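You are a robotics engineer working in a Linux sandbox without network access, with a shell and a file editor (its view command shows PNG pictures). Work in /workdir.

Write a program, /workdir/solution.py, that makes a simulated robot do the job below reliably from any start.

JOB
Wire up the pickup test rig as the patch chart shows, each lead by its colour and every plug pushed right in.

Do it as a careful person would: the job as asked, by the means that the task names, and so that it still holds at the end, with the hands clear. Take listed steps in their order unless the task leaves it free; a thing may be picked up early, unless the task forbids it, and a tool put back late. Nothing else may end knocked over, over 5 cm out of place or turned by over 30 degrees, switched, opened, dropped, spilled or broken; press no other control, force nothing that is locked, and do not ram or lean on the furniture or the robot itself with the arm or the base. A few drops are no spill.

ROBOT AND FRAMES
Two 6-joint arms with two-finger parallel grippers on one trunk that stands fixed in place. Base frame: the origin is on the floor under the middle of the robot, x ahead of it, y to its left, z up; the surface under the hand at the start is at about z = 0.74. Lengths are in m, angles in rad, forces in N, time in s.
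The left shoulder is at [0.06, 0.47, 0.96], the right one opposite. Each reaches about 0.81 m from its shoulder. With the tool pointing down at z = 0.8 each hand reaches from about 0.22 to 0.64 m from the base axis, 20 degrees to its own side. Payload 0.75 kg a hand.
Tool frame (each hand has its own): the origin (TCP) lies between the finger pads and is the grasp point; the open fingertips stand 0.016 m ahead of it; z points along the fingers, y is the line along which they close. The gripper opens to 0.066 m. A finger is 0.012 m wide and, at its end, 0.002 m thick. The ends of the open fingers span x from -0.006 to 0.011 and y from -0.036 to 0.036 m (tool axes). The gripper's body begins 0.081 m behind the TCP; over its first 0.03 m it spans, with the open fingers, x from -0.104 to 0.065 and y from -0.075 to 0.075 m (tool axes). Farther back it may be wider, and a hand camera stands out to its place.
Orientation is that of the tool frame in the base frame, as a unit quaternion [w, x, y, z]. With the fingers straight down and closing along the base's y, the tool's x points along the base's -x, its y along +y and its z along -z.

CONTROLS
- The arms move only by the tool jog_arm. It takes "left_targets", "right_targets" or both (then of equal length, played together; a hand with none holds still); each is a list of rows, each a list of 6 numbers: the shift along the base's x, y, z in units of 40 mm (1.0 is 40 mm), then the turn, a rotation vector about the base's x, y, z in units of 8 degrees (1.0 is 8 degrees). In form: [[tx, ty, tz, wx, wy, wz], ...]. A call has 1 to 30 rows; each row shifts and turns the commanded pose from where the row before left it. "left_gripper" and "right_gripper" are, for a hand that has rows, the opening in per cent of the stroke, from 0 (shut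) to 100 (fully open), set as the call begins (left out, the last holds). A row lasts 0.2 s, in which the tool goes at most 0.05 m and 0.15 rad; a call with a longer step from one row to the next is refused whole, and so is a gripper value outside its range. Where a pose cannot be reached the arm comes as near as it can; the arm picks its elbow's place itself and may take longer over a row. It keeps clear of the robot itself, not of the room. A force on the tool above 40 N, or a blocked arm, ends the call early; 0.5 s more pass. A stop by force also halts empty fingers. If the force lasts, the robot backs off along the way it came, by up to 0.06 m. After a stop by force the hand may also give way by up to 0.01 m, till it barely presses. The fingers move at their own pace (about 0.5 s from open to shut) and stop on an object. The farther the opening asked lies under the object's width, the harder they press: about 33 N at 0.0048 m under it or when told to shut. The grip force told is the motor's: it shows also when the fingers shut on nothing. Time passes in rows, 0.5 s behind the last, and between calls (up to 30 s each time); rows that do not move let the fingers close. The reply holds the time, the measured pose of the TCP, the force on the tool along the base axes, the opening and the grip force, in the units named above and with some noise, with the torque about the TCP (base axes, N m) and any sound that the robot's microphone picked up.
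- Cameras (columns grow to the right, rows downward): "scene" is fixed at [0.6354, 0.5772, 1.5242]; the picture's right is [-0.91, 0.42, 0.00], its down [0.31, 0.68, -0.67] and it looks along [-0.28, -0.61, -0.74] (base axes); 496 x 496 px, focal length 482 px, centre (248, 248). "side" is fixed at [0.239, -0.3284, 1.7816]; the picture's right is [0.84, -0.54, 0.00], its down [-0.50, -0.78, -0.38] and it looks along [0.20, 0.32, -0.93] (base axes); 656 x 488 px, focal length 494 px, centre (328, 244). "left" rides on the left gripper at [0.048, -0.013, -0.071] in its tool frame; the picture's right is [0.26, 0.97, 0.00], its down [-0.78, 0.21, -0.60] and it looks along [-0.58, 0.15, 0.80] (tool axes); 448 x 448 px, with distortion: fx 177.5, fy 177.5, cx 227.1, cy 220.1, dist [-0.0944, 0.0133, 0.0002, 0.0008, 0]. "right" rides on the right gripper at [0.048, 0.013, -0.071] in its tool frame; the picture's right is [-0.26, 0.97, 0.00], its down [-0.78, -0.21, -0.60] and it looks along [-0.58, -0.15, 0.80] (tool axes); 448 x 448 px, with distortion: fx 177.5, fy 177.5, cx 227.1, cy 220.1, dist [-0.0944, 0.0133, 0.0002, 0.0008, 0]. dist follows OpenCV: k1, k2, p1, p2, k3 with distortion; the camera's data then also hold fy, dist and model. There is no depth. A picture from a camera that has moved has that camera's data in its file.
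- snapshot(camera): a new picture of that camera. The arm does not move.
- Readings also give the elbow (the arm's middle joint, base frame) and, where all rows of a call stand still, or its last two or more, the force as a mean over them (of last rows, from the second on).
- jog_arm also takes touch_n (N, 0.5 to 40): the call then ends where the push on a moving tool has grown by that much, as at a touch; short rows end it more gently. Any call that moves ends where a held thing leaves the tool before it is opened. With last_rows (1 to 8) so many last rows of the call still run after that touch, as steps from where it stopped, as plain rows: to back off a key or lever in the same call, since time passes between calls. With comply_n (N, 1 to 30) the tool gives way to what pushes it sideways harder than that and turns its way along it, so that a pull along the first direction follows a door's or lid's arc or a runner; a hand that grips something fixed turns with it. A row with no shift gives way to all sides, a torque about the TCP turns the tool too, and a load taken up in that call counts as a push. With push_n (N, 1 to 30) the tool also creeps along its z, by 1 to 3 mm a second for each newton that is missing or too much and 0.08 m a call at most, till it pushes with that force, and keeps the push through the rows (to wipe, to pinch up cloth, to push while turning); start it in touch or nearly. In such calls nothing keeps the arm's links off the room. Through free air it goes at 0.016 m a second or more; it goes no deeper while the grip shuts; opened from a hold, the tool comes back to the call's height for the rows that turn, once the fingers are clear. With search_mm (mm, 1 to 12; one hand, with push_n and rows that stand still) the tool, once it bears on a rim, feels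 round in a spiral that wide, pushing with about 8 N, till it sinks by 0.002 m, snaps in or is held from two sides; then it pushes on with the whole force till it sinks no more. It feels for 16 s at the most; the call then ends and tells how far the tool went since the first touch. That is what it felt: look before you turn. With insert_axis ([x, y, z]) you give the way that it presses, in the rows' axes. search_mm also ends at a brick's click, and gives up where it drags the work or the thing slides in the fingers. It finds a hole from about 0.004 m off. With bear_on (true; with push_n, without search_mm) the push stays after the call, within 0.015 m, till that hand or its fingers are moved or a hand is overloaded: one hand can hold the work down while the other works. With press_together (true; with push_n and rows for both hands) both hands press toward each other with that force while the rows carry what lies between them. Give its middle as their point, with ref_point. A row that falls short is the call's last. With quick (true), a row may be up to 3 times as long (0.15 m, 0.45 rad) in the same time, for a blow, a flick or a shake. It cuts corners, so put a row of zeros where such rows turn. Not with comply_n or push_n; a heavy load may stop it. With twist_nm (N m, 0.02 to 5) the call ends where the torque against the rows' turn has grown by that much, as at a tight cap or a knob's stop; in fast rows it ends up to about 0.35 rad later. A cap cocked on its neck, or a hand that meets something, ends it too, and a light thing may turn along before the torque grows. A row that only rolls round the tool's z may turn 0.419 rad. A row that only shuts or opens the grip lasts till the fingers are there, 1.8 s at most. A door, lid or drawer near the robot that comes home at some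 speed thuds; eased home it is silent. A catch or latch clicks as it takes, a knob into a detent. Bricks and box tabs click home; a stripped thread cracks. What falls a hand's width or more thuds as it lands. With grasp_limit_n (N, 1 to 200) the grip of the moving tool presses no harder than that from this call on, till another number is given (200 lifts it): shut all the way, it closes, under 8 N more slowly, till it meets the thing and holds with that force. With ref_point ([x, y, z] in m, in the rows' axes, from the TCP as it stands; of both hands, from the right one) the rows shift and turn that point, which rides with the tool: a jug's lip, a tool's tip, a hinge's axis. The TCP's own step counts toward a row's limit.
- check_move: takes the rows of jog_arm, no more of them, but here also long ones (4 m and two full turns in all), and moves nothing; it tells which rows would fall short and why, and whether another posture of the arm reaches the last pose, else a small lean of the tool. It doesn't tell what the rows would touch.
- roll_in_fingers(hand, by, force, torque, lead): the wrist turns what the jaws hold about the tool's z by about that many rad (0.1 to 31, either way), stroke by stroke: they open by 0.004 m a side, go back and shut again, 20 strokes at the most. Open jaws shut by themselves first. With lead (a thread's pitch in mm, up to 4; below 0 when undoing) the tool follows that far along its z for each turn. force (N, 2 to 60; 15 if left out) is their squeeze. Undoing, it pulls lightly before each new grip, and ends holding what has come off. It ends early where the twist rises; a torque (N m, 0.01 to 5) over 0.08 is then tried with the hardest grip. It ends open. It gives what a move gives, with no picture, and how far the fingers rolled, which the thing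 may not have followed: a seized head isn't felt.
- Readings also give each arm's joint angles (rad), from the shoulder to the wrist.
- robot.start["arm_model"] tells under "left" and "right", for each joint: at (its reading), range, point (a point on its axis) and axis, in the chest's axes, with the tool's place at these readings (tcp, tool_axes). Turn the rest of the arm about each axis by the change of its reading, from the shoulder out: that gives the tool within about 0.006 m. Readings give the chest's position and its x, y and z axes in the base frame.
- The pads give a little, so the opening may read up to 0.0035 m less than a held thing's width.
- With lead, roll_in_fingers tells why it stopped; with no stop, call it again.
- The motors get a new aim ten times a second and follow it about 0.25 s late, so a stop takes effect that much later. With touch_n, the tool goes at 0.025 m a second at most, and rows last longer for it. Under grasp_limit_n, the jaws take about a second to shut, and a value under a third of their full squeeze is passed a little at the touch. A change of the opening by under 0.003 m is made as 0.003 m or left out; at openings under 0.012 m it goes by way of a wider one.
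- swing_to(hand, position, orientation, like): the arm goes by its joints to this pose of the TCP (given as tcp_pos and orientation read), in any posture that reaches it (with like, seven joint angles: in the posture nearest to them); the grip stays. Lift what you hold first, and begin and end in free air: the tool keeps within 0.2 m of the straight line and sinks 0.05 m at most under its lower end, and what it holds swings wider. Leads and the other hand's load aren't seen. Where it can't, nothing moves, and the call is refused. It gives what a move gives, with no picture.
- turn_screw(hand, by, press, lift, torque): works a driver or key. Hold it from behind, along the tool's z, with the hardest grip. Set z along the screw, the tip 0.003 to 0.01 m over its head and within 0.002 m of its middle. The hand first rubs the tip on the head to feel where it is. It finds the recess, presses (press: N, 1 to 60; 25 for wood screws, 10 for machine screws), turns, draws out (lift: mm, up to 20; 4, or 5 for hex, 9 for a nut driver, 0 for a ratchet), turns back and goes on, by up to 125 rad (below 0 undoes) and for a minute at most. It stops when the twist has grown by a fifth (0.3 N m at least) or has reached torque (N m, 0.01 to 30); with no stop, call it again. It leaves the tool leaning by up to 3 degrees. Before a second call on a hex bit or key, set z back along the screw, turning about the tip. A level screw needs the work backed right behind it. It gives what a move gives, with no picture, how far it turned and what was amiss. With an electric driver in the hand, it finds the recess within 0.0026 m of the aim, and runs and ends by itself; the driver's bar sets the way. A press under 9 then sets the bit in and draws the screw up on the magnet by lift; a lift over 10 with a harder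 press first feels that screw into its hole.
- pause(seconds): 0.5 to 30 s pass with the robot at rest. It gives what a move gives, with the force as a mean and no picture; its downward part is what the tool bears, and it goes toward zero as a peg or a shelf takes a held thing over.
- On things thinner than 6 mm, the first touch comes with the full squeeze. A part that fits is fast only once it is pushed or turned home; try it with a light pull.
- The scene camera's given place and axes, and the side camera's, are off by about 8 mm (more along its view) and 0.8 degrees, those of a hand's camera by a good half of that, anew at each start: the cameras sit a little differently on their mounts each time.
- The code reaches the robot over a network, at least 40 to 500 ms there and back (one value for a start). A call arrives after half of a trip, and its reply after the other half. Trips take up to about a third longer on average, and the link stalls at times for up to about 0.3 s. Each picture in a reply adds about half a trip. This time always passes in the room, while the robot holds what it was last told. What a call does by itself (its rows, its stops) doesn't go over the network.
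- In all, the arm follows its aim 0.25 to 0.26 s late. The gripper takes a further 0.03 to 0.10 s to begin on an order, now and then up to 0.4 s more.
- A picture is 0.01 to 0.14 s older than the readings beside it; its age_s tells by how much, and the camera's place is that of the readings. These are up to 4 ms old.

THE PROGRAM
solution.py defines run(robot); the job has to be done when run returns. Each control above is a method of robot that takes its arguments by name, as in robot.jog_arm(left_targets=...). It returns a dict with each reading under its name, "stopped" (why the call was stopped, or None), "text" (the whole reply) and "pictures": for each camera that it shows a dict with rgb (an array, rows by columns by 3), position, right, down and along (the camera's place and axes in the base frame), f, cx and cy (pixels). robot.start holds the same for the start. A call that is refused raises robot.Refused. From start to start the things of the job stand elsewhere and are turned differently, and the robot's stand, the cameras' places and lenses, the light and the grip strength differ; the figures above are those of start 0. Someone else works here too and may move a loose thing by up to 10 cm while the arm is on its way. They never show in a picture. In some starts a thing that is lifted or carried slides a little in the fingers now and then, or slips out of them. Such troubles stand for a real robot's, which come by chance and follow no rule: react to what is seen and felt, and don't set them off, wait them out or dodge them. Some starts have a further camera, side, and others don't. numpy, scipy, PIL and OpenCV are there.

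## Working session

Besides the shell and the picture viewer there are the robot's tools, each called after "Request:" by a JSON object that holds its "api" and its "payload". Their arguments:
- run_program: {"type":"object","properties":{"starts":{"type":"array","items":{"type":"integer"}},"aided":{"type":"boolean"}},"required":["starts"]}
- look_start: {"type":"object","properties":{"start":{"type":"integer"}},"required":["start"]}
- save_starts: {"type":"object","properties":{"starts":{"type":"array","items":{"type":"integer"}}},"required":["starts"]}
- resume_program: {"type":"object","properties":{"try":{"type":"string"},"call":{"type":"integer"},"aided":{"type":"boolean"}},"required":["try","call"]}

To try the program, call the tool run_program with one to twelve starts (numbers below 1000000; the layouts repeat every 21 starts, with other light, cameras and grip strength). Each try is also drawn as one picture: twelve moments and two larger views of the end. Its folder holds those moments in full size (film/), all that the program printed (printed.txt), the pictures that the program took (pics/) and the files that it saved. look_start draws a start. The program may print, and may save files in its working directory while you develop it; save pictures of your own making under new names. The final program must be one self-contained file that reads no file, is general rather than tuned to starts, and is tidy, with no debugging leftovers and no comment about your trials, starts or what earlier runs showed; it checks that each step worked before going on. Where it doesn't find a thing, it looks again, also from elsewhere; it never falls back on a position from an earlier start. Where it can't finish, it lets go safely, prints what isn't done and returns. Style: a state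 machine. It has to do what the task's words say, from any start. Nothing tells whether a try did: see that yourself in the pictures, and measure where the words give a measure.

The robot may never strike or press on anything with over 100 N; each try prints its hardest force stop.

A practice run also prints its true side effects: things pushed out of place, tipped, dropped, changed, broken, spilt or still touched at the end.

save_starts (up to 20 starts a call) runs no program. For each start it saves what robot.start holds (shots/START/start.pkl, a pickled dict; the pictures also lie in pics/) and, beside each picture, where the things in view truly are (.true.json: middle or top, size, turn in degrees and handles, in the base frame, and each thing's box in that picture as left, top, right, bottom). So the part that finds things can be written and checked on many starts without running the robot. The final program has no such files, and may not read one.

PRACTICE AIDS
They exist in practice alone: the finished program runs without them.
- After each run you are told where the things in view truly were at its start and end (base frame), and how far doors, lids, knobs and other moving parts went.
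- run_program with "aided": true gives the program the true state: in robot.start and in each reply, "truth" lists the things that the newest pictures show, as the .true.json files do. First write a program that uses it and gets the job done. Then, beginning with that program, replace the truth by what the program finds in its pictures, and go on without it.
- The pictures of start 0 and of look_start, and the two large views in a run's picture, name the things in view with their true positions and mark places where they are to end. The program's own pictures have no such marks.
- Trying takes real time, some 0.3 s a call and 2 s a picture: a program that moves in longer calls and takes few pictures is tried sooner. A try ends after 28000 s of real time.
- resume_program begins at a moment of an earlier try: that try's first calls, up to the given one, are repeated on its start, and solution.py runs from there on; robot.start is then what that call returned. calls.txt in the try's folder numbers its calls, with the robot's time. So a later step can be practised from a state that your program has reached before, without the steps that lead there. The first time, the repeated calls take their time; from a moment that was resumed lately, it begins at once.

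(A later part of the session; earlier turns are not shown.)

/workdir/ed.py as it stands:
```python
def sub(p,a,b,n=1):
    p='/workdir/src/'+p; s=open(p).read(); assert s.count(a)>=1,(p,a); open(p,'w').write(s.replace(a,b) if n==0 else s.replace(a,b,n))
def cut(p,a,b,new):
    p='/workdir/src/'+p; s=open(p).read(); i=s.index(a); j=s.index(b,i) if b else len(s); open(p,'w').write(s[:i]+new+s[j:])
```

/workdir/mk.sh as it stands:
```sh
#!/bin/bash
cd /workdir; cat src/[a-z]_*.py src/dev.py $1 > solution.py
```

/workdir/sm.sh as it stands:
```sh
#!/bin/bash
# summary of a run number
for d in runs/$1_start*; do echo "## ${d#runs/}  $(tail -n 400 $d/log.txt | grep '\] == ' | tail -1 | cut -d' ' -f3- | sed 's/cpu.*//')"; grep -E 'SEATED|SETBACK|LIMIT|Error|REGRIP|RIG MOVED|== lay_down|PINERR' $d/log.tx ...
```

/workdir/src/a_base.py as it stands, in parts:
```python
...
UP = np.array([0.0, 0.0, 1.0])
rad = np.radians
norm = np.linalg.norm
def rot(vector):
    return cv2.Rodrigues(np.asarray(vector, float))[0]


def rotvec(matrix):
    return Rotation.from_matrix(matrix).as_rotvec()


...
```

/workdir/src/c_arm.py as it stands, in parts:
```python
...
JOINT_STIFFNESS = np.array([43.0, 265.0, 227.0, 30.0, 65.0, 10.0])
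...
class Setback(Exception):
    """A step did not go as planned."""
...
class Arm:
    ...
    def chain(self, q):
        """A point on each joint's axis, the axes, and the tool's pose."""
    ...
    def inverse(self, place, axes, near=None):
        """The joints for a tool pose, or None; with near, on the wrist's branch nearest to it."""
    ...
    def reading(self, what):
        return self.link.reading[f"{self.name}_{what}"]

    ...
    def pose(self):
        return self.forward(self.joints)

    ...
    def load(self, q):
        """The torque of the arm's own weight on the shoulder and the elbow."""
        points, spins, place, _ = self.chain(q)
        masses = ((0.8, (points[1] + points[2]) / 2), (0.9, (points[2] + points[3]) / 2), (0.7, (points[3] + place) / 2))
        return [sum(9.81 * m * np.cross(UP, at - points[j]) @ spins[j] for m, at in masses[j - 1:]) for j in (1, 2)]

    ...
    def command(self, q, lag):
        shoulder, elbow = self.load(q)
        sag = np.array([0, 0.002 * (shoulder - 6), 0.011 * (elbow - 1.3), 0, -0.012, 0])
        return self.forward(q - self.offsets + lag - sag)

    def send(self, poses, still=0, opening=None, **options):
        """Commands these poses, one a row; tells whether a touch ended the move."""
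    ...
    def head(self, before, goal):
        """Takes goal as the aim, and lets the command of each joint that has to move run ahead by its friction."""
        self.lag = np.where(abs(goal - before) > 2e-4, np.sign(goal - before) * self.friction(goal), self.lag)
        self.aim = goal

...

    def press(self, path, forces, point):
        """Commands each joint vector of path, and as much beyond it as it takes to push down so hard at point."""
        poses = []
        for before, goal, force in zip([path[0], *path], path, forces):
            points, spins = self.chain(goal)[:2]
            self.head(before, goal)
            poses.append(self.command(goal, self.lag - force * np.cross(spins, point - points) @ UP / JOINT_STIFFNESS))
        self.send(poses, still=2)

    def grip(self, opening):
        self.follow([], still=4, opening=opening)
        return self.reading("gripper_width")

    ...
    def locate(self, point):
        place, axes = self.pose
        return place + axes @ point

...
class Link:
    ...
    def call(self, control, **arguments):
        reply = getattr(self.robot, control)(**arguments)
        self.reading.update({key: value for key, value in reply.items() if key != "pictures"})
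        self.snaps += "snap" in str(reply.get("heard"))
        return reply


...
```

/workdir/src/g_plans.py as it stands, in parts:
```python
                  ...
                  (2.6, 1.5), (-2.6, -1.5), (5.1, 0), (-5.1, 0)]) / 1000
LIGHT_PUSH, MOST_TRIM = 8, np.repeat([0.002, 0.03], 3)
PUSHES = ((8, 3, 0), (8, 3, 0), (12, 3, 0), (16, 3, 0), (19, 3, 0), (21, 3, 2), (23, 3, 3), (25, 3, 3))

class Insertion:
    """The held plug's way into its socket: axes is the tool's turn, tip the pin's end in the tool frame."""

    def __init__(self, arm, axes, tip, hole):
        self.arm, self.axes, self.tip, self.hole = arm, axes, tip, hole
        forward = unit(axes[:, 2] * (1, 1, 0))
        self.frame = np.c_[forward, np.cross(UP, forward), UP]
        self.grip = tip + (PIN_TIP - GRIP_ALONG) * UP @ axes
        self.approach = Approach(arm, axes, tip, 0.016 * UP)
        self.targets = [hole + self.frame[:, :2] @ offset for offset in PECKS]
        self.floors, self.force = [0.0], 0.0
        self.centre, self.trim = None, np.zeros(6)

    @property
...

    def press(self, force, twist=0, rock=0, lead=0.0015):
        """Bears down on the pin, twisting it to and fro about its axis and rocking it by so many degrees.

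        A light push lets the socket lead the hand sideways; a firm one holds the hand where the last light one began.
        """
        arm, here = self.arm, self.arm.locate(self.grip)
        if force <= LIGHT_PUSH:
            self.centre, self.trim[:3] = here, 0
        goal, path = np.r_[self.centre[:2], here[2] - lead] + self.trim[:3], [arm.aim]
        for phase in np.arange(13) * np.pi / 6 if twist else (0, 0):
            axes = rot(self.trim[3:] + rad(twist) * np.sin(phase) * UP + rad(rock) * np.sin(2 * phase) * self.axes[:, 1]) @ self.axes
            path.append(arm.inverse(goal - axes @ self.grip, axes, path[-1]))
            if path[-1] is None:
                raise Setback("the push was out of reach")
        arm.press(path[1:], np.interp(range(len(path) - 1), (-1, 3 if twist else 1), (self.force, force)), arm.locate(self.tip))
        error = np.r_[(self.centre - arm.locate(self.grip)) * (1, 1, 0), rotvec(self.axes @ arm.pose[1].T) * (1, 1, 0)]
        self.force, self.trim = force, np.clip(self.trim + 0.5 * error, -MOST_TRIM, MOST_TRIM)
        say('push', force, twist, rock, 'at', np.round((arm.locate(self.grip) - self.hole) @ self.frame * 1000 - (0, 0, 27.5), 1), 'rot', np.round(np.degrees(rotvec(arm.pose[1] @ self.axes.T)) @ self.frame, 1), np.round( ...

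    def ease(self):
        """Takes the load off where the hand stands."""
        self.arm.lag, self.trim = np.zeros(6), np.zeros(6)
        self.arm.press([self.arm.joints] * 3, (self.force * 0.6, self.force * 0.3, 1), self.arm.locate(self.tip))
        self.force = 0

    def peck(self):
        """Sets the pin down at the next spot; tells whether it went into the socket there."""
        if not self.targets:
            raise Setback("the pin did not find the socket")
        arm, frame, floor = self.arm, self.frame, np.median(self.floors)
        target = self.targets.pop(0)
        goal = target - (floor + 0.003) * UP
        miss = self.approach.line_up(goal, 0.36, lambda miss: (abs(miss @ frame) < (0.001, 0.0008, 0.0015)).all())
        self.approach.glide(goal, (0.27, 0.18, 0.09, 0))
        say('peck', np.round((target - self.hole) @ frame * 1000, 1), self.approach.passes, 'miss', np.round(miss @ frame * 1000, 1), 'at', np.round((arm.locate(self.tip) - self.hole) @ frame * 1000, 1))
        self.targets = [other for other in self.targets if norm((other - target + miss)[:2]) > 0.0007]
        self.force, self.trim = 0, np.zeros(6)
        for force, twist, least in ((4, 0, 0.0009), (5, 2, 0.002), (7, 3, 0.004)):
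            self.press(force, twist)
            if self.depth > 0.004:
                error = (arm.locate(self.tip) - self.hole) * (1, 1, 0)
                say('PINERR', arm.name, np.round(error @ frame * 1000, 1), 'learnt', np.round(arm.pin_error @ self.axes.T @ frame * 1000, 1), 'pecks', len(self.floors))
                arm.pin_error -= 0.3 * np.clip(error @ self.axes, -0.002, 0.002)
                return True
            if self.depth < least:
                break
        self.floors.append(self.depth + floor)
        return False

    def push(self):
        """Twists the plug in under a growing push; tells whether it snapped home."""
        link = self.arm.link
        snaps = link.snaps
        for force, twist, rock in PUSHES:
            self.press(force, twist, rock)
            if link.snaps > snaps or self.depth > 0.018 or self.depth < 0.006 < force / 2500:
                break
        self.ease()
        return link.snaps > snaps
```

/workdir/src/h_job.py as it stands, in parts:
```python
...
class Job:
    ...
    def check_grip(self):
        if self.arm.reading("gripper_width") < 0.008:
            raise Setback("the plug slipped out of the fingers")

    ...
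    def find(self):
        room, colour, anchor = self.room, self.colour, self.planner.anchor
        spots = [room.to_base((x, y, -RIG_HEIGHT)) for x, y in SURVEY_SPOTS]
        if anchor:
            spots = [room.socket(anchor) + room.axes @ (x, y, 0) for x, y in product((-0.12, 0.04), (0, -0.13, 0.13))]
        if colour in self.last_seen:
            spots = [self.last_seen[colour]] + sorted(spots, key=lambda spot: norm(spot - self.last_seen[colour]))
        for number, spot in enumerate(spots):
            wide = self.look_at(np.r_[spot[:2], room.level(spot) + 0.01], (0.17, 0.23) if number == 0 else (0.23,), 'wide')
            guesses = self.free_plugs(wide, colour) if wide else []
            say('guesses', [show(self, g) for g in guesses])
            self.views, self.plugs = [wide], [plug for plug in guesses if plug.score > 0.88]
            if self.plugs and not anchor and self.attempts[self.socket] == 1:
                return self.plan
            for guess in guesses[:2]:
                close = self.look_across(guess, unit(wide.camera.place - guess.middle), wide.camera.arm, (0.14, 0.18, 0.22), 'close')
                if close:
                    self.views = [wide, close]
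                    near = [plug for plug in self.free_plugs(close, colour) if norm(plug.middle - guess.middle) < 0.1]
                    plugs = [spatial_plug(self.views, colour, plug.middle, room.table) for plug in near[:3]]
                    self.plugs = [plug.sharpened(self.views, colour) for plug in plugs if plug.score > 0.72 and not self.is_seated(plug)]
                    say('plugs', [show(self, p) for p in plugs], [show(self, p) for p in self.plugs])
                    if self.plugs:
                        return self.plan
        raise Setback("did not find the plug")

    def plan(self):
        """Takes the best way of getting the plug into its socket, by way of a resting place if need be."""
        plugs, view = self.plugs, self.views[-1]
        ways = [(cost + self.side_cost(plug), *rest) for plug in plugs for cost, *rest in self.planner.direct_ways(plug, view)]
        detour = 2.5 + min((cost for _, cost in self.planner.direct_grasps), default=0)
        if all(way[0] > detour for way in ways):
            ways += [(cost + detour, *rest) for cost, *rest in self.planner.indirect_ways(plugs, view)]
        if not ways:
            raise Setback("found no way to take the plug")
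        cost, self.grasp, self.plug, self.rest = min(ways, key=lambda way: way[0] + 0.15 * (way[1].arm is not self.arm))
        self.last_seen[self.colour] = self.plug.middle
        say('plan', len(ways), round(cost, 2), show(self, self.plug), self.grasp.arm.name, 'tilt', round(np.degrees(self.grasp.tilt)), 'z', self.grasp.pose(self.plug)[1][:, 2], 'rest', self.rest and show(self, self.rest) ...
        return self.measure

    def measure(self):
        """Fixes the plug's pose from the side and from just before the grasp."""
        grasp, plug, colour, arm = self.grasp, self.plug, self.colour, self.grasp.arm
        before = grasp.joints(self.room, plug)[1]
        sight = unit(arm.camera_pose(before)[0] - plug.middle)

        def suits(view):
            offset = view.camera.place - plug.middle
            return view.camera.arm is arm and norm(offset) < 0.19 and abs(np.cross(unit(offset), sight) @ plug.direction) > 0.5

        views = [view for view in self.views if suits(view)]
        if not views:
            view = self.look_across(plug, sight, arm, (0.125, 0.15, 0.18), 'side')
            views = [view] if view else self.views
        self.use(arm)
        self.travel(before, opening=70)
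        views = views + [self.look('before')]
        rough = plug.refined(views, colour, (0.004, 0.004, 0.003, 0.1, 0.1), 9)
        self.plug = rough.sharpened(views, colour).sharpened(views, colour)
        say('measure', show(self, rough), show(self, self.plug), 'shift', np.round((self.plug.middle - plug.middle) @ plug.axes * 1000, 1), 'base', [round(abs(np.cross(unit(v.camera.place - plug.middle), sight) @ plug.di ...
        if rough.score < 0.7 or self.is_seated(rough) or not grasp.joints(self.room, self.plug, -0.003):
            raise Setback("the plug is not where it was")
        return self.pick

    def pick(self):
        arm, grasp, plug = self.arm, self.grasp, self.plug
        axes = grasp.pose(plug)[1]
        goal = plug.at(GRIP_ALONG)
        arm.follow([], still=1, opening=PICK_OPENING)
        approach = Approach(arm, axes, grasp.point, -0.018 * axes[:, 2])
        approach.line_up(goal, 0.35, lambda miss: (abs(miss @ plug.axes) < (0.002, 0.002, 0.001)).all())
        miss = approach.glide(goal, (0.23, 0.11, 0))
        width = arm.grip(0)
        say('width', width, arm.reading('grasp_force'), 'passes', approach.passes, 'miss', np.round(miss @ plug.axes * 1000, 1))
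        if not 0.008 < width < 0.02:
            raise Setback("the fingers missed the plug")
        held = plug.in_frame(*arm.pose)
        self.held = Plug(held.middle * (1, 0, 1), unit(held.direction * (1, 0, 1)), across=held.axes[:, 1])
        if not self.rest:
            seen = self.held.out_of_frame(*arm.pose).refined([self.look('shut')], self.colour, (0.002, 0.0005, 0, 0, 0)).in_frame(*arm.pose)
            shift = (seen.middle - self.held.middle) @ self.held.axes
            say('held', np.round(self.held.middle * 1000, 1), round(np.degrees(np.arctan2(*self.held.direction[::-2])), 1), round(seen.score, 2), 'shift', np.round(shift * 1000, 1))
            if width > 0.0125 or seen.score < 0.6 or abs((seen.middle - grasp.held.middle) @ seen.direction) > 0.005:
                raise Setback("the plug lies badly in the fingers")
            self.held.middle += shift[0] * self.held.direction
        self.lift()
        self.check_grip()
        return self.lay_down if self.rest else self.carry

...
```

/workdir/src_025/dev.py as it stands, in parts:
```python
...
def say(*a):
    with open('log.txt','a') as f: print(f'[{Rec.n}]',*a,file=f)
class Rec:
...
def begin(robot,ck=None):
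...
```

```bash
cd /workdir; sed -i 's/| cut -c1-60 | tr/| sed -E "s|^\\\\[([0-9]+)\\\\] |\\\\1:|; s|the plug is not where it was|notthere|; s|found no way to take the plug|noway|; s|the pin did not find the socket|nohole|; s|did not find the plug|notfound|; s|the plug lies badly in the fingers|badgrip|; s|the fingers missed the plug|missed|; s|the plug slipped out of the fingers|slipped|; s|stopped in row.*held thing.*|LEFT|; s|SWITCH |S|; s|VOLUME |V|; s|TONE |T|; s|x ([0-9])|x\\\\1|; s|# |#|" | cut -c1-50 | tr/' sm.sh; ./sm.sh 026
```

```text
## 026_start0  push blue SWITCH 3 right t 661.4 real 1260 
69:pinl(-0.1,0.1)x1 74:OK:S1#1 101:pinr(-0.7,0.4)x1 114:REGRIP 0.0102 116:OK:NECK#1 144:pinr(0.7,0.2)x1 157:REGRIP 0.0108 170:REGRIP 0.0108 179:!the plug did not go in 180:lay 181:!FORCE 182:lay 183:!FORCE 253:!nohole 254:lay 265:RIG MOVED [ 0.4706 -0.078   0.7821  0.2627] [  289:pinr(-0.6,0.9)x1 294:REAL TIME LIMIT 
## 026_start1  carry blue SWITCH 3 left t 613.9 real 1289 
76:pinl(1.7,-0.2)x2 81:OK:S1#1 115:pinl(-2.4,0.3)x3 123:!FORCE 138:!badgrip 166:pinr(1.3,-1.2)x1 182:REGRIP 0.011 197:REGRIP 0.011 206:!the plug did not go in 207:lay 208:!FORCE 209:lay 210:!FORCE 275:!nohole 276:lay 286:RIG MOVED [ 0.5055 -0.081   0.7803 -0.0227] [  300:REAL TIME LIMIT 
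## 026_start10  find blue BRIDGE left t 599.0 real 1301 
74:pinl(1.9,0.2)x1 79:OK:S1#1 133:pinl(-14.8,-0.9)x7 146:REGRIP 0.0 146:!slipped 170:pinl(0.8,0.6)x1 174:OK:NECK#2 202:pinr(-0.7,1.)x1 209:!LEFT 226:!badgrip 227:lay 228:!LEFT 260:pinl(1.5,0.3)x2 274:REGRIP 0.0111 280:OK:S3#1 283:REAL TIME LIMIT 
## 026_start11  feel blue SWITCH 3 left t 666.2 real 1266 
72:pinl(-2.8,0.4)x1 85:REGRIP 0.0109 98:REGRIP 0.0109 107:!the plug did not go in 108:lay 142:pinl(0.1,0.2)x1 147:OK:S1#3 152:RIG MOVED [ 0.532  -0.0458  0.7811 -0.0421] [  165:lay 183:lay 201:lay 230:pinr(-3.1,1.2)x1 243:REGRIP 0.0109 256:REGRIP 0.0109 265:!the plug did not go in 266:lay 267:!FORCE 268:lay 269:!FORCE 298:REAL TIME LIMIT 
## 026_start13  release blue SWITCH 3 left t 724.4 real 1296 
90:pinl(-1.7,0.5)x3 103:REGRIP 0.0108 116:REGRIP 0.0108 123:OK:S1#1 147:pinl(0.1,-0.3)x1 154:OK:NECK#1 182:pinr(-0.,0.7)x1 195:REGRIP 0.0108 208:REGRIP 0.0108 216:OK:S2#1 232:!badgrip 246:!badgrip 273:pinl(0.4,0.6)x1 281:OK:S3#1 282:REAL TIME LIMIT 
## 026_start14  recover white MIDDLE right t 725.5 real 1300 
6:SETBACK None did not see the rig 10:SETBACK None did not see the rig 66:pinl(0.8,0.7)x1 80:REGRIP 0.011 93:REGRIP 0.0109 102:!the plug did not go in 103:lay 137:pinl(-1.5,0.4)x1 149:REGRIP 0.011 155:OK:S1#3 184:pinr(-3.1,-1.)x1 190:!LEFT 196:!noway 202:!noway 234:pinr(-1.4,-0.5)x2 241:!LEFT 258:lay 292:pinr(1.5,-0.9)x1 297:OK:S2#3 311:!badgrip 311:REAL TIME LIMIT 
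## 026_start2  feel purple TONE OUT right t 589.6 real 1153 
70:pinl(-1.6,0.1)x1 75:OK:S1#1 100:pinl(0.5,-0.6)x1 108:OK:NECK#1 135:pinr(-0.9,1.)x1 149:REGRIP 0.0108 162:REGRIP 0.0108 171:!the plug did not go in 172:lay 173:!FORCE 174:lay 175:!FORCE 238:!nohole 239:lay 261:!missed 322:REAL TIME LIMIT 
## 026_start3  measure purple TONE OUT right t 660.2 real 1296 
70:pinl(2.6,0.4)x1 75:OK:S1#1 99:pinl(-0.4,-0.1)x1 104:!the plug did not go in 118:!missed 149:pinr(0.3,0.3)x1 157:!LEFT 170:!badgrip 171:lay 172:!LEFT 186:!badgrip 187:lay 223:pinl(1.3,0.2)x1 228:OK:S3#3 255:pinr(-3.5,0.3)x1 262:!LEFT 289:pinr(-2.,0.3)x1 297:!LEFT 310:!notthere 316:REAL TIME LIMIT 
## 026_start4  feel purple TONE OUT right t 685.2 real 1301 
85:pinl(0.,0.4)x1 100:REGRIP 0.0109 106:OK:S1#1 133:pinl(-1.6,-0.2)x1 146:REGRIP 0.0104 155:OK:NECK#1 185:pinr(0.5,-0.4)x1 190:OK:S2#1 206:!badgrip 222:!badgrip 249:pinl(1.1,0.5)x1 254:OK:S3#1 270:lay 289:lay 304:lay 329:REAL TIME LIMIT 
## 026_start5  feel white SWITCH 2 right t 601.5 real 1134 
68:pinl(0.1,0.6)x1 74:OK:S1#1 97:pinl(-3.3,-0.2)x1 110:REGRIP 0.0106 124:REGRIP 0.0102 133:!the plug did not go in 160:pinl(-1.5,-0.7)x1 172:REGRIP 0.0 172:!slipped 212:pinr(-1.6,-1.4)x1 224:REGRIP 0.0 224:!slipped 283:REAL TIME LIMIT 
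## 026_start8  carry blue SWITCH 3 left t 645.8 real 1300 
81:pinl(-1.2,0.1)x3 85:OK:S1#1 110:pinl(-1.1,0.4)x1 115:OK:NECK#1 151:pinr(-2.3,0.9)x3 166:REGRIP 0.0107 175:OK:S2#1 192:!badgrip 208:!badgrip 240:pinl(-0.3,-0.)x2 255:REGRIP 0.0107 270:REGRIP 0.0107 279:!the plug did not go in 280:lay 303:REAL TIME LIMIT 
## 026_start9  push white SWITCH 2 right t 647.1 real 1241 
67:pinl(2.1,1.1)x1 72:OK:S1#1 115:pinl(-8.4,-3.3)x5 116:!LEFT 122:RIG MOVED [ 0.5477 -0.0821  0.7805  0.0186] [  122:!noway 128:RIG MOVED [ 0.5444 -0.083   0.7805  0.0295] [  152:pinl(-1.1,0.1)x1 165:REGRIP 0.0104 178:REGRIP 0.0103 184:OK:NECK#3 227:pinr(-4.5,-1.3)x3 234:!FORCE 235:lay 271:pinr(0.7,-0.3)x1 277:REAL TIME LIMIT 
```

```bash
cd /workdir && for r in 026_start0 026_start13 ; do echo "## $r"; grep -E '\] (push|peck|PINERR|way|SEATED|SETBACK|REGRIP|held|hole|plan|width)' runs/$r/log.txt | head -64 | cut -c1-150 | sed -E 's/ +/ /g'; done
```

```text
## 026_start0
[48] plan 10 0.54 <[-149.6 272.2 -36. ] yaw -125 dip 0.0 s 0.96> left tilt 42 z [-0.2757 -0.6097 -0.7431] rest None
[57] width 0.0108 33.2 passes 2 miss [-1. -1.6 -0.6]
[58] held [ 0.3 -0. 12.9] 41.9 0.82 shift [ 0.4 -0.4 0. ]
[59] way 0.0 yaw 0 [ 1.11 0.65 1.62 -1.08 0.94 1.99]
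[65] hole True [-0.1 -0.2 -0.3] plug 0.87 [0.2 0.1 0. ] 0.0108
[68] peck [0. 0. 0.] 1 miss [-0.5 0.7 0. ] at [ 0.3 -0.1 -2.6]
[69] push 4 0 0 at [-0.1 0.2 -4.4] rot [-0.1 -0.2 0.4] [-0. 1. 6.] 0 
[69] PINERR left [-0.1 0.1 0. ] learnt [0. 0. 0.] pecks 1
[70] push 8 3 0 at [-0.1 0.6 -8.1] rot [-0.6 0.6 0.6] [4. 4. 7.] 0 
[71] push 8 3 0 at [-0.3 0.4 -9.4] rot [-0.2 0.2 0.3] [-0. 8. 11.] 0 
[72] push 12 3 0 at [-0.3 0.5 -9.8] rot [-0.6 0.3 0.5] [ 3. 4. 13.] 0 
[73] push 16 3 0 at [ -1.1 0.7 -14.2] rot [-0.4 0.6 0.8] [ 6. 2. 14.] 1 
[74] SEATED SWITCH 1 attempt 1
[81] plan 36 1.37 <[-145.7 71.4 -27.1] yaw -162 dip 36.6 s 0.96> right tilt 42 z [-0.0831 -0.0423 -0.9956] rest None
[91] width 0.0111 32.8 passes 2 miss [-0.6 -0.3 0.5]
[92] held [-0. -0. 13.7] 41.9 0.95 shift [ 0.9 -0.8 -0. ]
[93] way 1.19 yaw 68 [ 0.78 0.94 1.03 0.83 0.58 -1.15]
[95] hole True [0.4 0.6 0.1] plug 0.91 [-1.2 -0.4 0. ] 0.0111
[99] peck [0. 0. 0.] 2 miss [-0.3 0.3 -0.6] at [ 0.1 -0.4 -2.5]
[100] push 4 0 0 at [ 0.7 0.3 -3.8] rot [-0.1 -0.3 0.2] [ 1. -1. 5.] 1 
[101] push 5 2 0 at [-0.6 0.6 -8.5] rot [-0.4 0.3 0.2] [-6. 6. 6.] 1 
[101] PINERR right [-0.7 0.4 0. ] learnt [0. 0. 0.] pecks 1
[102] push 8 3 0 at [-0.7 0.5 -9.4] rot [ 0. -0.2 -0. ] [-7. 6. 12.] 1 
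[103] push 8 3 0 at [-0.8 0.5 -9.5] rot [0.2 0.1 0.2] [-9. 7. 12.] 1 
[104] push 12 3 0 at [-1.4 0.8 -9.9] rot [-0.4 0.3 0.3] [-2. 3. 14.] 1 
[105] push 16 3 0 at [ -1.8 1. -10.1] rot [-0.5 0.3 0.5] [-4. 5. 17.] 1 
[106] push 19 3 0 at [ -1.7 1.1 -10.3] rot [-0.5 0.2 0.7] [-2. 5. 18.] 1 
[107] push 21 3 2 at [ -1.9 0.7 -11. ] rot [-0.3 0.2 0.8] [-5. 5. 21.] 1 
[108] push 23 3 3 at [ -1.7 0.7 -12.8] rot [-0.3 0.3 0.8] [-5. 6. 22.] 1 
[109] push 25 3 3 at [ -2.7 0.7 -18.2] rot [0. 0.4 0.5] [-1. 4. 22.] 1 
[114] REGRIP 0.0102
[115] push 8 3 0 at [-0.4 0.8 -9.4] rot [-0.5 0.5 0.1] [-1. 3. 10.] 2 
[116] SEATED NECK attempt 1
[121] plan 10 0.97 <[-107.4 -269.8 -36. ] yaw 87 dip -0.0 s 0.94> right tilt 42 z [-0.089 0.6632 -0.7431] rest None
[129] width 0.0108 33.0 passes 1 miss [-0.1 1. -0.3]
[130] held [ 1.5 0. 13.7] 41.8 0.85 shift [ 1.7 -0.7 -0. ]
[131] way 0.43 yaw 82 [ 0.77 0.82 1.26 1.03 0.71 -1.54]
[137] hole True [0. 0.5 0.1] plug 0.03 [-5.3 -0.8 0. ] 0.0108
[141] peck [0. 0. 0.] 2 miss [ 0.6 -0.2 1.1] at [ 0.3 0.1 -1.8]
[142] push 4 0 0 at [ 0.5 0.1 -2.5] rot [-0.2 -0.3 0.5] [-0. 2. 6.] 2 
[143] push 5 2 0 at [ 1.1 0.3 -3.2] rot [-0.2 0.1 0.4] [-3. 7. 6.] 2 
[144] push 7 3 0 at [ 0.8 0.4 -5.6] rot [-0.3 0.3 0.3] [-2. 5. 6.] 2 
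[144] PINERR right [0.7 0.2 0. ] learnt [ 0.2 -0.1 0. ] pecks 1
[145] push 8 3 0 at [ 0. 0.4 -9.2] rot [-0.3 0.4 0.4] [-2. 5. 7.] 2 
[146] push 8 3 0 at [-0.2 0.3 -9.6] rot [-0. -0. 0.2] [-2. 6. 9.] 2 
[147] push 12 3 0 at [ -0. 0.5 -10.2] rot [-0.5 0.2 0.5] [ 1. 5. 12.] 2 
[148] push 16 3 0 at [ -0.5 0.5 -10.4] rot [-0.6 0.2 0.8] [ 5. -1. 16.] 2 
[149] push 19 3 0 at [ -0.9 0.3 -10.7] rot [-0.2 0.1 0.5] [ 0. 4. 19.] 2 
[150] push 21 3 2 at [ -1.1 0.5 -11.5] rot [-0.5 0. 0.4] [ 3. 2. 20.] 2 
[151] push 23 3 3 at [ -1.7 0.4 -12.8] rot [-0.1 0.4 0.9] [ 0. 5. 22.] 2 
[152] push 25 3 3 at [ -2.1 0.3 -14.6] rot [-0.3 0.5 0.7] [-2. 5. 24.] 2 
[157] REGRIP 0.0108
[158] push 8 3 0 at [-0.2 1. -8.8] rot [-1. -0.1 0.1] [2. 4. 8.] 2 
[159] push 8 3 0 at [-0.3 0.8 -8.8] rot [-0.5 -0.1 -0.3] [-1. 5. 9.] 2 
[160] push 12 3 0 at [-0.3 0.9 -8.9] rot [-0.5 0. 0.2] [ 5. 1. 12.] 2 
[161] push 16 3 0 at [-1. 0.9 -9.1] rot [-0.4 0.3 -0. ] [ 7. -1. 12.] 2 
[162] push 19 3 0 at [-1. 0.8 -9.1] rot [-0.8 0.3 0.2] [ 9. -4. 15.] 2 
[163] push 21 3 2 at [-1.4 0.8 -9.3] rot [-0.5 0.4 0.6] [ 5. 1. 18.] 2 
[164] push 23 3 3 at [ -2.2 0.9 -10.2] rot [-0.7 0.3 0.4] [ 5. 0. 20.] 2 
[165] push 25 3 3 at [ -2.2 0.7 -11.1] rot [-0.8 0.2 0.5] [ 1. 2. 22.] 2 
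[170] REGRIP 0.0108
[171] push 8 3 0 at [-0.2 0.9 -7.9] rot [-0.5 -0. 0.2] [-1. 5. 9.] 2 
[172] push 8 3 0 at [-0.4 0.9 -7.8] rot [-0.4 -0. 0. ] [-0. 4. 9.] 2 
[173] push 12 3 0 at [-0.3 0.8 -8. ] rot [-0.4 0.1 0.2] [ 1. 4. 13.] 2 
## 026_start13
[59] plan 10 0.58 <[-241.5 196.5 -36. ] yaw -72 dip -0.0 s 0.94> left tilt 42 z [ 0.1452 -0.6532 -0.7431] rest None
[69] width 0.0108 33.0 passes 2 miss [ 0.8 -0.6 -0.2]
[70] held [ 1.5 -0. 14.3] 41.5 0.9 shift [ 1.1 -0.4 0. ]
[71] way 0.04 yaw 7 [ 0.91 0.66 1.59 -1.2 0.71 1.83]
[77] hole True [-0.6 -0.5 -0. ] plug 0.85 [ 0.6 0.2 -0. ] 0.0108
[81] peck [0. 0. 0.] 2 miss [ 0.2 0.2 -0.6] at [ 0.2 -0.3 -0.8]
[82] push 4 0 0 at [ 0.2 -0.2 -0.8] rot [ 0.1 -0.2 0.4] [-4. 6. 7.] 0 
[84] peck [ 1.7 -0. 0. ] 3 miss [-0.3 -0.5 0.3] at [ 1.1 0.5 -0.8]
[85] push 4 0 0 at [ 1.4 0.3 -0.7] rot [ 0.1 -0.1 0.4] [-5. 6. 9.] 0 
[87] peck [-1.7 0. 0. ] 4 miss [ 0.6 -0.6 0.3] at [-0.6 0. -1.7]
[88] push 4 0 0 at [-0.5 0.1 -3.3] rot [-0. 0. 0.6] [-1. 5. 6.] 0 
[89] push 5 2 0 at [-0.5 0.3 -4.5] rot [-0.1 0.1 0.4] [0. 2. 7.] 0 
[90] push 7 3 0 at [-1.5 0.6 -7.7] rot [-0.3 0.4 0.3] [0. 3. 8.] 0 
[90] PINERR left [-1.7 0.5 0. ] learnt [0. 0. 0.] pecks 3
[91] push 8 3 0 at [-1.8 0.7 -8.5] rot [-0.2 0.1 0.4] [ 1. 4. 10.] 0 
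[92] push 8 3 0 at [-2. 0.7 -8.7] rot [-0.1 -0.2 0.1] [1. 3. 9.] 0 
[93] push 12 3 0 at [-2.2 0.8 -8.9] rot [-0.4 0.2 0.6] [ 2. 3. 13.] 0 
[94] push 16 3 0 at [-2.9 0.7 -8.7] rot [-0.6 0.6 0.8] [ 2. 2. 16.] 0 
[95] push 19 3 0 at [-3. 0.9 -8.9] rot [-0.5 0.3 0.8] [ 3. 2. 18.] 0 
[96] push 21 3 2 at [-3.4 1.1 -9.9] rot [-0.2 0.3 0.8] [ 5. 0. 19.] 0 
[97] push 23 3 3 at [ -3.9 0.9 -11.5] rot [-0.1 0.1 0.7] [ 3. 2. 23.] 0 
[98] push 25 3 3 at [ -4.7 1. -13.3] rot [-0.4 0.5 0.8] [ 9. -5. 12.] 0 
[103] REGRIP 0.0108
[104] push 8 3 0 at [-1.7 0.9 -8. ] rot [-0.9 0.2 0.2] [-0. 3. 8.] 0 
[105] push 8 3 0 at [-1.9 0.7 -8. ] rot [-0.2 0.3 -0.2] [4. 2. 7.] 0 
[106] push 12 3 0 at [-2.5 0.9 -7.8] rot [-0.7 -0.1 0. ] [ 6. 0. 11.] 0 
[107] push 16 3 0 at [-3. 0.9 -7.9] rot [-0.4 0.5 0.1] [ 7. -0. 13.] 0 
[108] push 19 3 0 at [-3. 1.1 -8. ] rot [-0.8 0.5 0.3] [ 6. 0. 18.] 0 
[109] push 21 3 2 at [-3.2 0.7 -8.6] rot [-0.4 0.1 0.6] [ 4. -0. 18.] 0 
[110] push 23 3 3 at [-3.5 0.7 -9.4] rot [-0.4 0.3 0.6] [ 6. -0. 20.] 0 
[111] push 25 3 3 at [ -4.6 1. -10.3] rot [-0.3 0.3 0.4] [ 6. -0. 21.] 0 
[116] REGRIP 0.0108
[117] push 8 3 0 at [-2.2 0.7 -6.7] rot [-0.7 0. 0.1] [-1. 5. 10.] 0 
[118] push 8 3 0 at [-2.3 0.6 -6.7] rot [-0.5 0.2 0.1] [-1. 5. 9.] 0 
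[119] push 12 3 0 at [-2.3 0.7 -6.8] rot [-0.4 0.5 0.1] [ 1. 2. 14.] 0 
[120] push 16 3 0 at [-3. 0.8 -7.1] rot [-0.5 0.4 0.4] [ 3. 2. 14.] 0 
[121] push 19 3 0 at [-3.2 0.8 -7.2] rot [-0.6 0.3 0.5] [ 4. 1. 18.] 0 
[122] push 21 3 2 at [ -4.5 0.8 -10.9] rot [-0.5 0.4 0.5] [ 5. -1. 16.] 1 
[123] SEATED SWITCH 1 attempt 1
[130] plan 14 2.72 <[-122.5 120. -22.2] yaw -168 dip 42.2 s 0.96> left tilt 42 z [-0.0213 -0.3755 -0.9266] rest None
[138] width 0.011 33.1 passes 1 miss [-1.9 -2.1 0.8]
[139] held [-0.9 -0. 13.2] 42.3 0.87 shift [0.1 0.5 0. ]
[140] way 2.16 yaw -75 [ 0.46 0.87 1.19 0.99 0.81 -1.57]
[142] hole True [-0.9 0.3 -0.7] plug 0.62 [-1. 0.8 -0. ] 0.011
[145] peck [0. 0. 0.] 1 miss [-0.1 -0.7 -0.1] at [ 0.9 0.3 -1.5]
[146] push 4 0 0 at [ 0.9 -0.2 -3.2] rot [ 0.3 -0.1 -0.2] [-5. -8. 8.] 1 
[147] push 5 2 0 at [ 0.4 -0.5 -6.7] rot [ 0.5 0.6 -0.2] [ 8. 10. -1.] 1 
[147] PINERR left [ 0.1 -0.3 0. ] learnt [ 0.5 -0.1 -0. ] pecks 1
[148] push 8 3 0 at [-0.1 -0.8 -8.1] rot [ 0.9 0.5 -0.6] [ 6. 10. 3.] 1 
[149] push 8 3 0 at [-0.4 -0.7 -8.4] rot [ 0.5 -0.1 -0.7] [10. 12. 2.] 1 
[150] push 12 3 0 at [-0.4 -0.7 -8.8] rot [ 0.7 0.4 -1. ] [11. 14. 5.] 1 
[151] push 16 3 0 at [-0.7 -0.9 -9. ] rot [ 0.6 0.4 -1. ] [13. 14. 8.] 1 
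[152] push 19 3 0 at [ -0.7 -1.3 -10.4] rot [ 0.4 0.6 -0.7] [15. 15. 12.] 1 
[153] push 21 3 2 at [ -2. -1.5 -14. ] rot [ 0.4 0.7 -0.9] [16. 16. 10.] 2 
[154] SEATED NECK attempt 1
[160] plan 10 1.47 <[ -23.4 -267.7 -36. ] yaw 79 dip -0.0 s 0.95> right tilt 42 z [ 0.1938 0.6404 -0.7431] rest None
[169] width 0.0108 33.1 passes 2 miss [-0.2 -0.3 -0.2]
[170] held [ 0.7 -0. 13.8] 41.7 0.85 shift [ 1.3 0.5 -0. ]
[171] way 0.94 yaw 82 [ 0.76 0.96 1. 0.82 0.59 -1.13]
[177] hole True [-1.1 -0.3 -0.2] plug -0.05 [ 6.8 1.7 -0. ] 0.0108
[181] peck [0. 0. 0.] 2 miss [0.7 0.5 0.3] at [-0.7 0.1 -3.2]
[182] push 4 0 0 at [-0. 0.9 -4.5] rot [-0.3 0. 0.5] [0. 1. 6.] 2 
[182] PINERR right [-0. 0.7 0. ] learnt [0. 0. 0.] pecks 1
[183] push 8 3 0 at [ -1.4 1.6 -10.1] rot [-0.6 0.4 0.4] [-2. 4. 6.] 2 
```

```bash
cd /workdir && ls runs/026_start0/ck runs/026_start13/ck runs/026_start2/ck| tr '\n' ' '; python3 - <<'EOF'
import json,glob
f=sorted(glob.glob('shots/0/pics/*scene*.true.json'))[0]
d=json.load(open(f))
t=d if isinstance(d,list) else d.get('things')
print([x for x in t if 'plug' in x['name']][:1], [x for x in t if 'rig' in x['name']], set(x['name'] for x in t))
EOF
grep -E '== aim' runs/026_start{0,13,2,5}/log.txt
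```

```text
runs/026_start0/ck: 119.pkl 131.pkl 136.pkl 180.pkl 182.pkl 185.pkl 199.pkl 204.pkl 254.pkl 262.pkl 279.pkl 284.pkl 35.pkl 37.pkl 46.pkl 59.pkl 64.pkl 77.pkl 93.pkl 94.pkl  runs/026_start13/ck: 126.pkl 140.pkl 141.pkl 157.pkl 171.pkl 176.pkl 219.pkl 235.pkl 248.pkl 261.pkl 266.pkl 35.pkl 37.pkl 46.pkl 71.pkl 76.pkl  runs/026_start2/ck: 111.pkl 124.pkl 129.pkl 172.pkl 174.pkl 177.pkl 190.pkl 195.pkl 239.pkl 247.pkl 263.pkl 278.pkl 283.pkl 35.pkl 37.pkl 46.pkl 59.pkl 64.pkl 78.pkl 92.pkl 93.pkl [{'name': 'red plug', 'centre': [0.291, 0.176, 0.746], 'size': [0.012, 0.012, 0.048], 'yaw': 67.0, 'tilt': 90, 'foot_top_z': [0.74, 0.752], 'box': [326, 309, 334, 331]}] [] {'red patch lead', 'blue plug', 'yellow patch lead', 'blue patch lead', 'green plug', 'white plug', 'purple patch lead', 'white patch lead', 'red plug', 'green patch lead', 'yellow plug'}
runs/026_start0/log.txt:[64] == aim red SWITCH 1 left t 140.0 real 185 cpu 6 11:18:17
runs/026_start0/log.txt:[94] == aim red NECK right t 205.9 real 295 cpu 8 11:20:06
runs/026_start0/log.txt:[136] == aim white SWITCH 2 right t 307.0 real 487 cpu 9 11:23:19
runs/026_start0/log.txt:[204] == aim blue SWITCH 3 left t 490.8 real 880 cpu 13 11:29:51
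runs/026_start0/log.txt:[284] == aim blue SWITCH 3 right t 654.7 real 1243 cpu 16 11:35:54
runs/026_start13/log.txt:[76] == aim red SWITCH 1 left t 181.5 real 220 cpu 6 11:18:23
runs/026_start13/log.txt:[141] == aim red NECK left t 364.2 real 568 cpu 9 11:24:12
runs/026_start13/log.txt:[176] == aim white SWITCH 2 right t 453.6 real 742 cpu 10 11:27:06
runs/026_start13/log.txt:[266] == aim blue SWITCH 3 left t 679.6 real 1175 cpu 15 11:34:18
runs/026_start2/log.txt:[64] == aim red SWITCH 1 left t 123.7 real 165 cpu 6 11:17:29
runs/026_start2/log.txt:[93] == aim red NECK left t 183.7 real 275 cpu 7 11:19:19
runs/026_start2/log.txt:[129] == aim white SWITCH 2 right t 262.1 real 456 cpu 9 11:22:20
runs/026_start2/log.txt:[195] == aim blue SWITCH 3 left t 422.1 real 804 cpu 12 11:28:08
runs/026_start2/log.txt:[283] == aim purple TONE OUT right t 589.6 real 1150 cpu 16 11:33:54
runs/026_start5/log.txt:[63] == aim red SWITCH 1 left t 145.8 real 184 cpu 6 11:18:14
runs/026_start5/log.txt:[90] == aim red NECK left t 207.3 real 309 cpu 7 11:20:19
runs/026_start5/log.txt:[154] == aim red NECK left t 387.9 real 731 cpu 11 11:27:21
runs/026_start5/log.txt:[206] == aim red NECK right t 512.7 real 971 cpu 17 11:31:21
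runs/026_start5/log.txt:[244] == aim white SWITCH 2 right t 601.5 real 1130 cpu 18 11:34:00
```

```bash
cd /workdir && cat >> src/dev.py <<'EOF'
def truth(arm):
    r=arm.link.call('snapshot',camera=arm.name); ins=JOB.insertion
    cv2.imwrite(f'views/{Rec.n:04d}_push.png',r['pictures'][arm.name]['rgb'][...,::-1])
    t=r.get('truth'); t=t if isinstance(t,list) else t.get('things')
    p=min((x for x in t if x['name']==JOB.colour+' plug'),key=lambda x:norm(np.array(x['centre'])-ins.hole),default=None)
    return p and (p['centre'],p['tilt'],p['yaw'],p['foot_top_z'])
EOF
cat > e.py <<'EOF'
LIMIT=500
DIAG=truth
def exp(self):
    s=self.arm.link.snaps; f=self.frame
    for a in ((8,3,0),(8,3,0),(12,0,0),(16,0,0),(20,0,0),(20,0,0),(24,0,0),(24,0,0),(28,0,0),(28,0,0)):
        self.press(*a)
        if self.arm.link.snaps>s: break
    c=self.centre.copy()
    for d in (1,2,3,-1,-2):
        if self.arm.link.snaps>s: break
        say('offset',d); self.centre=c+f[:,0]*d/1000; self.press(18,3); self.press(18,3)
    self.ease(); self.arm.grip(32); say(truth(self.arm))
    raise SystemExit
Insertion.push=exp
def run(robot):
    _os.makedirs('views',exist_ok=True); begin(robot,'026_start13/ck/76.pkl')
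EOF
./mk.sh e.py
```

```text
(no output)
```

Request:
{"api": "resume_program", "payload": {"try": "026_start13", "call": 76, "aided": true}}

```text
start 13: the program ran to its end; ended at 259 s after 45 calls; force stops 0; side effects: none; picture: runs/027_start13/film.png
truly, at the start (base frame, m): red patch lead middle [0.298, 0.243, 0.743]; red plug middle [0.296, 0.157, 0.746], turned 103.0 degrees; red plug middle [0.335, 0.166, 0.746], turned 102.0 degrees; white patch lead middle [0.42, -0.395, 0.743]; white plug middle [0.426, -0.309, 0.746], turned 73.0 degrees; white plug middle [0.464, -0.321, 0.746], turned 73.0 degrees; blue patch lead middle [0.522, 0.296, 0.743]; blue plug middle [0.511, 0.211, 0.746], turned 97.0 degrees; blue plug middle [0.551, 0.215, 0.746], turned 97.0 degrees; green patch lead middle [0.538, -0.431, 0.743]; green plug middle [0.508, -0.351, 0.746], turned 97.0 degrees; green plug middle [0.548, -0.346, 0.746], turned 98.0 degrees; yellow patch lead middle [0.631, 0.298, 0.743]; yellow plug middle [0.603, 0.217, 0.746], turned 84.0 degrees; yellow plug middle [0.642, 0.213, 0.746], turned 84.0 degrees; purple patch lead middle [0.664, -0.407, 0.743]
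truly, at the end (base frame, m): red patch lead middle [0.502, 0.1, 0.801]; red plug middle [0.497, 0.108, 0.792], turned 2.0 degrees; red plug middle [0.405, 0.073, 0.758], turned 54.0 degrees; white patch lead middle [0.42, -0.395, 0.743]; white plug middle [0.426, -0.309, 0.746], turned 73.0 degrees; white plug middle [0.464, -0.321, 0.746], turned 73.0 degrees; blue patch lead middle [0.522, 0.296, 0.743]; blue plug middle [0.511, 0.211, 0.746], turned 97.0 degrees; blue plug middle [0.551, 0.215, 0.746], turned 97.0 degrees; green patch lead middle [0.538, -0.431, 0.743]; green plug middle [0.508, -0.351, 0.746], turned 97.0 degrees; green plug middle [0.548, -0.346, 0.746], turned 98.0 degrees; yellow patch lead middle [0.631, 0.298, 0.743]; yellow plug middle [0.603, 0.217, 0.746], turned 84.0 degrees; yellow plug middle [0.642, 0.213, 0.746], turned 84.0 degrees; purple patch lead middle [0.664, -0.407, 0.743]
```

```bash
cd /workdir && d=$(ls -d runs/* | tail -1); echo $d; cut -c1-200 $d/log.txt | sed -E 's/ +/ /g'
```

```text
runs/027_start13
[76] == aim red SWITCH 1 left t 181.5 real 192 cpu 1 11:44:12
[77] camrot [-0.01 0.06 -0.04]
[77] hole True [-0.4 -0.5 0.1] plug 0.86 [ 0.5 0.2 -0. ] 0.0108
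[78] == feel red SWITCH 1 left t 181.5 real 196 cpu 1 11:44:16
[82] peck [0. 0. 0.] 3 miss [ 0.8 0.3 -0.9] at [-0.8 0.2 -1.9]
[84] push 4 0 0 at [-1.1 0.4 -3. ] rot [ 0.2 -0.1 0.6] [-0. 4. 5.] 0 ([0.498, 0.108, 0.803], 0, 2.0, [0.779, 0.827])
[86] push 5 2 0 at [-0.9 0.7 -4.4] rot [-0.4 0.2 0.5] [-3. 6. 6.] 0 ([0.498, 0.109, 0.802], 1, 2.0, [0.777, 0.826])
[86] PINERR left [-1. 0.5 0. ] learnt [0. 0. 0.] pecks 1
[86] == push red SWITCH 1 left t 198.3 real 229 cpu 1 11:44:49
[88] push 8 3 0 at [-2.1 0.7 -7.5] rot [-0.2 0.4 0.3] [2. 2. 7.] 0 ([0.497, 0.109, 0.798], 2, 2.0, [0.774, 0.823])
[90] push 8 3 0 at [-2.3 0.7 -7.8] rot [-0.3 0.1 0.5] [1. 4. 9.] 0 ([0.497, 0.109, 0.798], 3, 2.0, [0.774, 0.822])
[92] push 12 0 0 at [-2.4 0.7 -7.8] rot [-0.1 0. 0.6] [ 2. -1. 13.] 0 ([0.497, 0.109, 0.798], 3, 2.0, [0.774, 0.822])
[94] push 16 0 0 at [-2.5 0.8 -8. ] rot [-0.2 0.1 0.7] [ 5. -1. 17.] 0 ([0.497, 0.109, 0.798], 3, 2.0, [0.773, 0.822])
[96] push 20 0 0 at [-2.7 0.8 -8.3] rot [-0.3 0.2 0.9] [ 6. -4. 20.] 0 ([0.497, 0.109, 0.798], 4, 2.0, [0.773, 0.822])
[98] push 20 0 0 at [-2.8 0.8 -8.3] rot [-0.3 0.2 0.9] [ 5. -2. 20.] 0 ([0.496, 0.109, 0.798], 4, 2.0, [0.773, 0.822])
[100] push 24 0 0 at [-3.1 1. -8.6] rot [-0.4 0.4 1.1] [ 6. -1. 23.] 0 ([0.496, 0.109, 0.797], 5, 3.0, [0.773, 0.822])
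[102] push 24 0 0 at [-3.1 0.8 -8.7] rot [-0.5 0.5 1.2] [ 4. 1. 24.] 0 ([0.496, 0.109, 0.797], 5, 3.0, [0.773, 0.822])
[104] push 28 0 0 at [-3.1 0.8 -8.8] rot [-0.6 0.5 1.4] [ 5. -1. 28.] 0 ([0.496, 0.109, 0.797], 5, 3.0, [0.773, 0.822])
[106] push 28 0 0 at [-3.4 0.7 -9.2] rot [-0.6 0.6 1.4] [ 6. -1. 27.] 0 ([0.496, 0.109, 0.797], 5, 3.0, [0.773, 0.822])
[106] offset 1
[108] push 18 3 0 at [ -3.3 0.3 -10.3] rot [ 0.6 -0.4 1. ] [-1. 5. 20.] 0 ([0.496, 0.108, 0.797], 4, 2.0, [0.773, 0.822])
[110] push 18 3 0 at [ -3. 0.5 -10.6] rot [ 0.4 -0.4 0.8] [-3. 5. 21.] 0 ([0.497, 0.108, 0.797], 4, 2.0, [0.773, 0.821])
[110] offset 2
[112] push 18 3 0 at [ -2.8 0.5 -11.3] rot [ 0.2 -0.1 0.7] [-2. 6. 22.] 0 ([0.497, 0.108, 0.797], 3, 2.0, [0.772, 0.821])
[114] push 18 3 0 at [ -2.8 0.5 -11.7] rot [ 0.2 -0.1 0.6] [-2. 6. 21.] 0 ([0.497, 0.108, 0.796], 3, 2.0, [0.772, 0.82])
[114] offset 3
[116] push 18 3 0 at [ -2.8 0.6 -15.5] rot [0.2 0.1 0.5] [ 2. 2. 17.] 1 ([0.497, 0.109, 0.792], 2, 2.0, [0.768, 0.816])
[118] push 18 3 0 at [ -2.4 0.4 -15.9] rot [ 0.1 -0.2 0.5] [-3. 5. 21.] 1 ([0.497, 0.108, 0.792], 1, 2.0, [0.768, 0.816])
[121] ([0.497, 0.108, 0.792], 1, 2.0, [0.768, 0.816])
```

```bash
cd /workdir && cat > p1.py <<'EOF'
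from ed import *
cut('c_arm.py','    def press(self, path','    def grip(self','''    def press(self, path, forces, point):
        """Commands each joint vector of path, and as much beyond it as it takes to push with its force at point."""
        poses = []
        for before, goal, force in zip([path[0], *path], path, forces):
            points, spins = self.chain(goal)[:2]
            self.head(before, goal)
            poses.append(self.command(goal, self.lag + np.cross(spins, point - points) @ force / JOINT_STIFFNESS))
        self.send(poses, still=1)

''')
cut('g_plans.py','    def press(self, force','    def peck(self','''    def press(self, force, twists=0, lean=0, sway=0):
        """Bears down on the pin while twisting it to and fro so many times.

        The plug can topple in the fingers, and then binds. So the hand also pushes forward with lean, and to and fro with sway.
        """
        arm, here, forward = self.arm, self.arm.locate(self.grip), self.frame[:, 0]
        goal, path = np.r_[self.centre[:2], here[2] - 0.0015], [arm.aim]
        shares = np.linspace(0, 1, 8 * twists + 1) if twists else np.zeros(2)
        for share in shares:
            axes = rot(self.trim + TWIST * np.sin(2 * np.pi * twists * share) * UP) @ self.axes
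            path.append(arm.inverse(goal - axes @ self.grip, axes, path[-1]))
            if path[-1] is None:
                raise Setback("the push was out of reach")
        before, self.force = self.force, lean * forward - force * UP
        ramp = np.minimum(np.arange(1, len(shares) + 1) / min(len(shares), 3), 1)[:, None]
        forces = before + ramp * (self.force - before) + sway * np.sin(2 * np.pi * shares)[:, None] * forward
        arm.press(path[1:], forces, arm.locate(self.tip))
        self.trim = np.clip(self.trim + 0.5 * rotvec(self.axes @ arm.pose[1].T) * (1, 1, 0), -0.03, 0.03)
        say('push', force, twists, round(lean, 1), sway, 'at', np.round((arm.locate(self.grip) - self.hole) @ self.frame * 1000 - (0, 0, 27.5), 1), 'rot', np.round(np.degrees(rotvec(arm.pose[1] @ self.axes.T)) @ self.frame, 1), np.round(arm.reading('force') @ self.frame), arm.link.snaps, DIAG(arm))

    def ease(self):
        """Takes the load off where the hand stands."""
        self.arm.lag, self.trim = np.zeros(6), np.zeros(3)
        self.arm.press([self.arm.joints] * 3, np.outer((0.6, 0.3, 0), self.force), self.arm.locate(self.tip))
        self.force = np.zeros(3)

''')
cut('g_plans.py','LIGHT_PUSH, MOST','\n\nclass Insertion','''TWIST = rad(2.5)
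PUSHES = ((8, 1, 0), (17, 1, 0), (19, 3, 2), (20, 3, 3), (22, 3, 4), (24, 3, 4))
''')
sub('g_plans.py',"        self.floors, self.force = [0.0], 0.0\n        self.centre, self.trim = None, np.zeros(6)\n","        self.floors, self.centre, self.force, self.trim = [0.0], None, np.zeros(3), np.zeros(3)\n")
sub('g_plans.py','''        self.force, self.trim = 0, np.zeros(6)
        for force, twist, least in ((4, 0, 0.0009), (5, 2, 0.002), (7, 3, 0.004)):
            self.press(force, twist)
''','''        self.force, self.trim = np.zeros(3), np.zeros(3)
        for force, twists, least in ((4, 0, 0.0009), (4, 1, 0.002), (6, 1, 0.004)):
            self.centre = arm.locate(self.grip)
            self.press(force, twists, 0.05 * force)
''')
sub('g_plans.py',"error = (arm.locate(self.tip) - self.hole) * (1, 1, 0)","self.centre = (self.centre + arm.locate(self.grip)) / 2\n                error = (self.centre - self.hole) * (1, 1, 0)")
cut('g_plans.py','        for force, twist, rock in PUSHES','        self.ease()','''        bias = 0.05
        for force, twists, sway in PUSHES:
            behind = np.clip((self.centre - self.arm.locate(self.grip)) @ self.frame[:, 0] / 0.022, -0.1, 0.1)
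            bias = np.clip(bias + 0.5 * behind, -0.1, 0.15)
            self.press(force, twists, force * (bias + 0.5 * behind), sway)
            if link.snaps > snaps or self.depth > 0.018 or self.depth < 0.005:
                break
''')
EOF
python3 p1.py; cat > e.py <<'EOF'
LIMIT=500
DIAG=truth
STOP=lambda job,state: state.__name__ in('release','recover')
def run(robot):
    _os.makedirs('views',exist_ok=True); begin(robot,'026_start13/ck/76.pkl')
EOF
./mk.sh e.py; cat > last.sh <<'EOF'
#!/bin/bash
cd /workdir; for d in $(ls -d runs/* | tail -${1:-1}); do echo $d; grep -v -E '== |camrot' $d/log.txt | cut -c1-200 | sed -E 's/ +/ /g'; done; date
EOF
chmod +x last.sh
```

```text
(no output)
```

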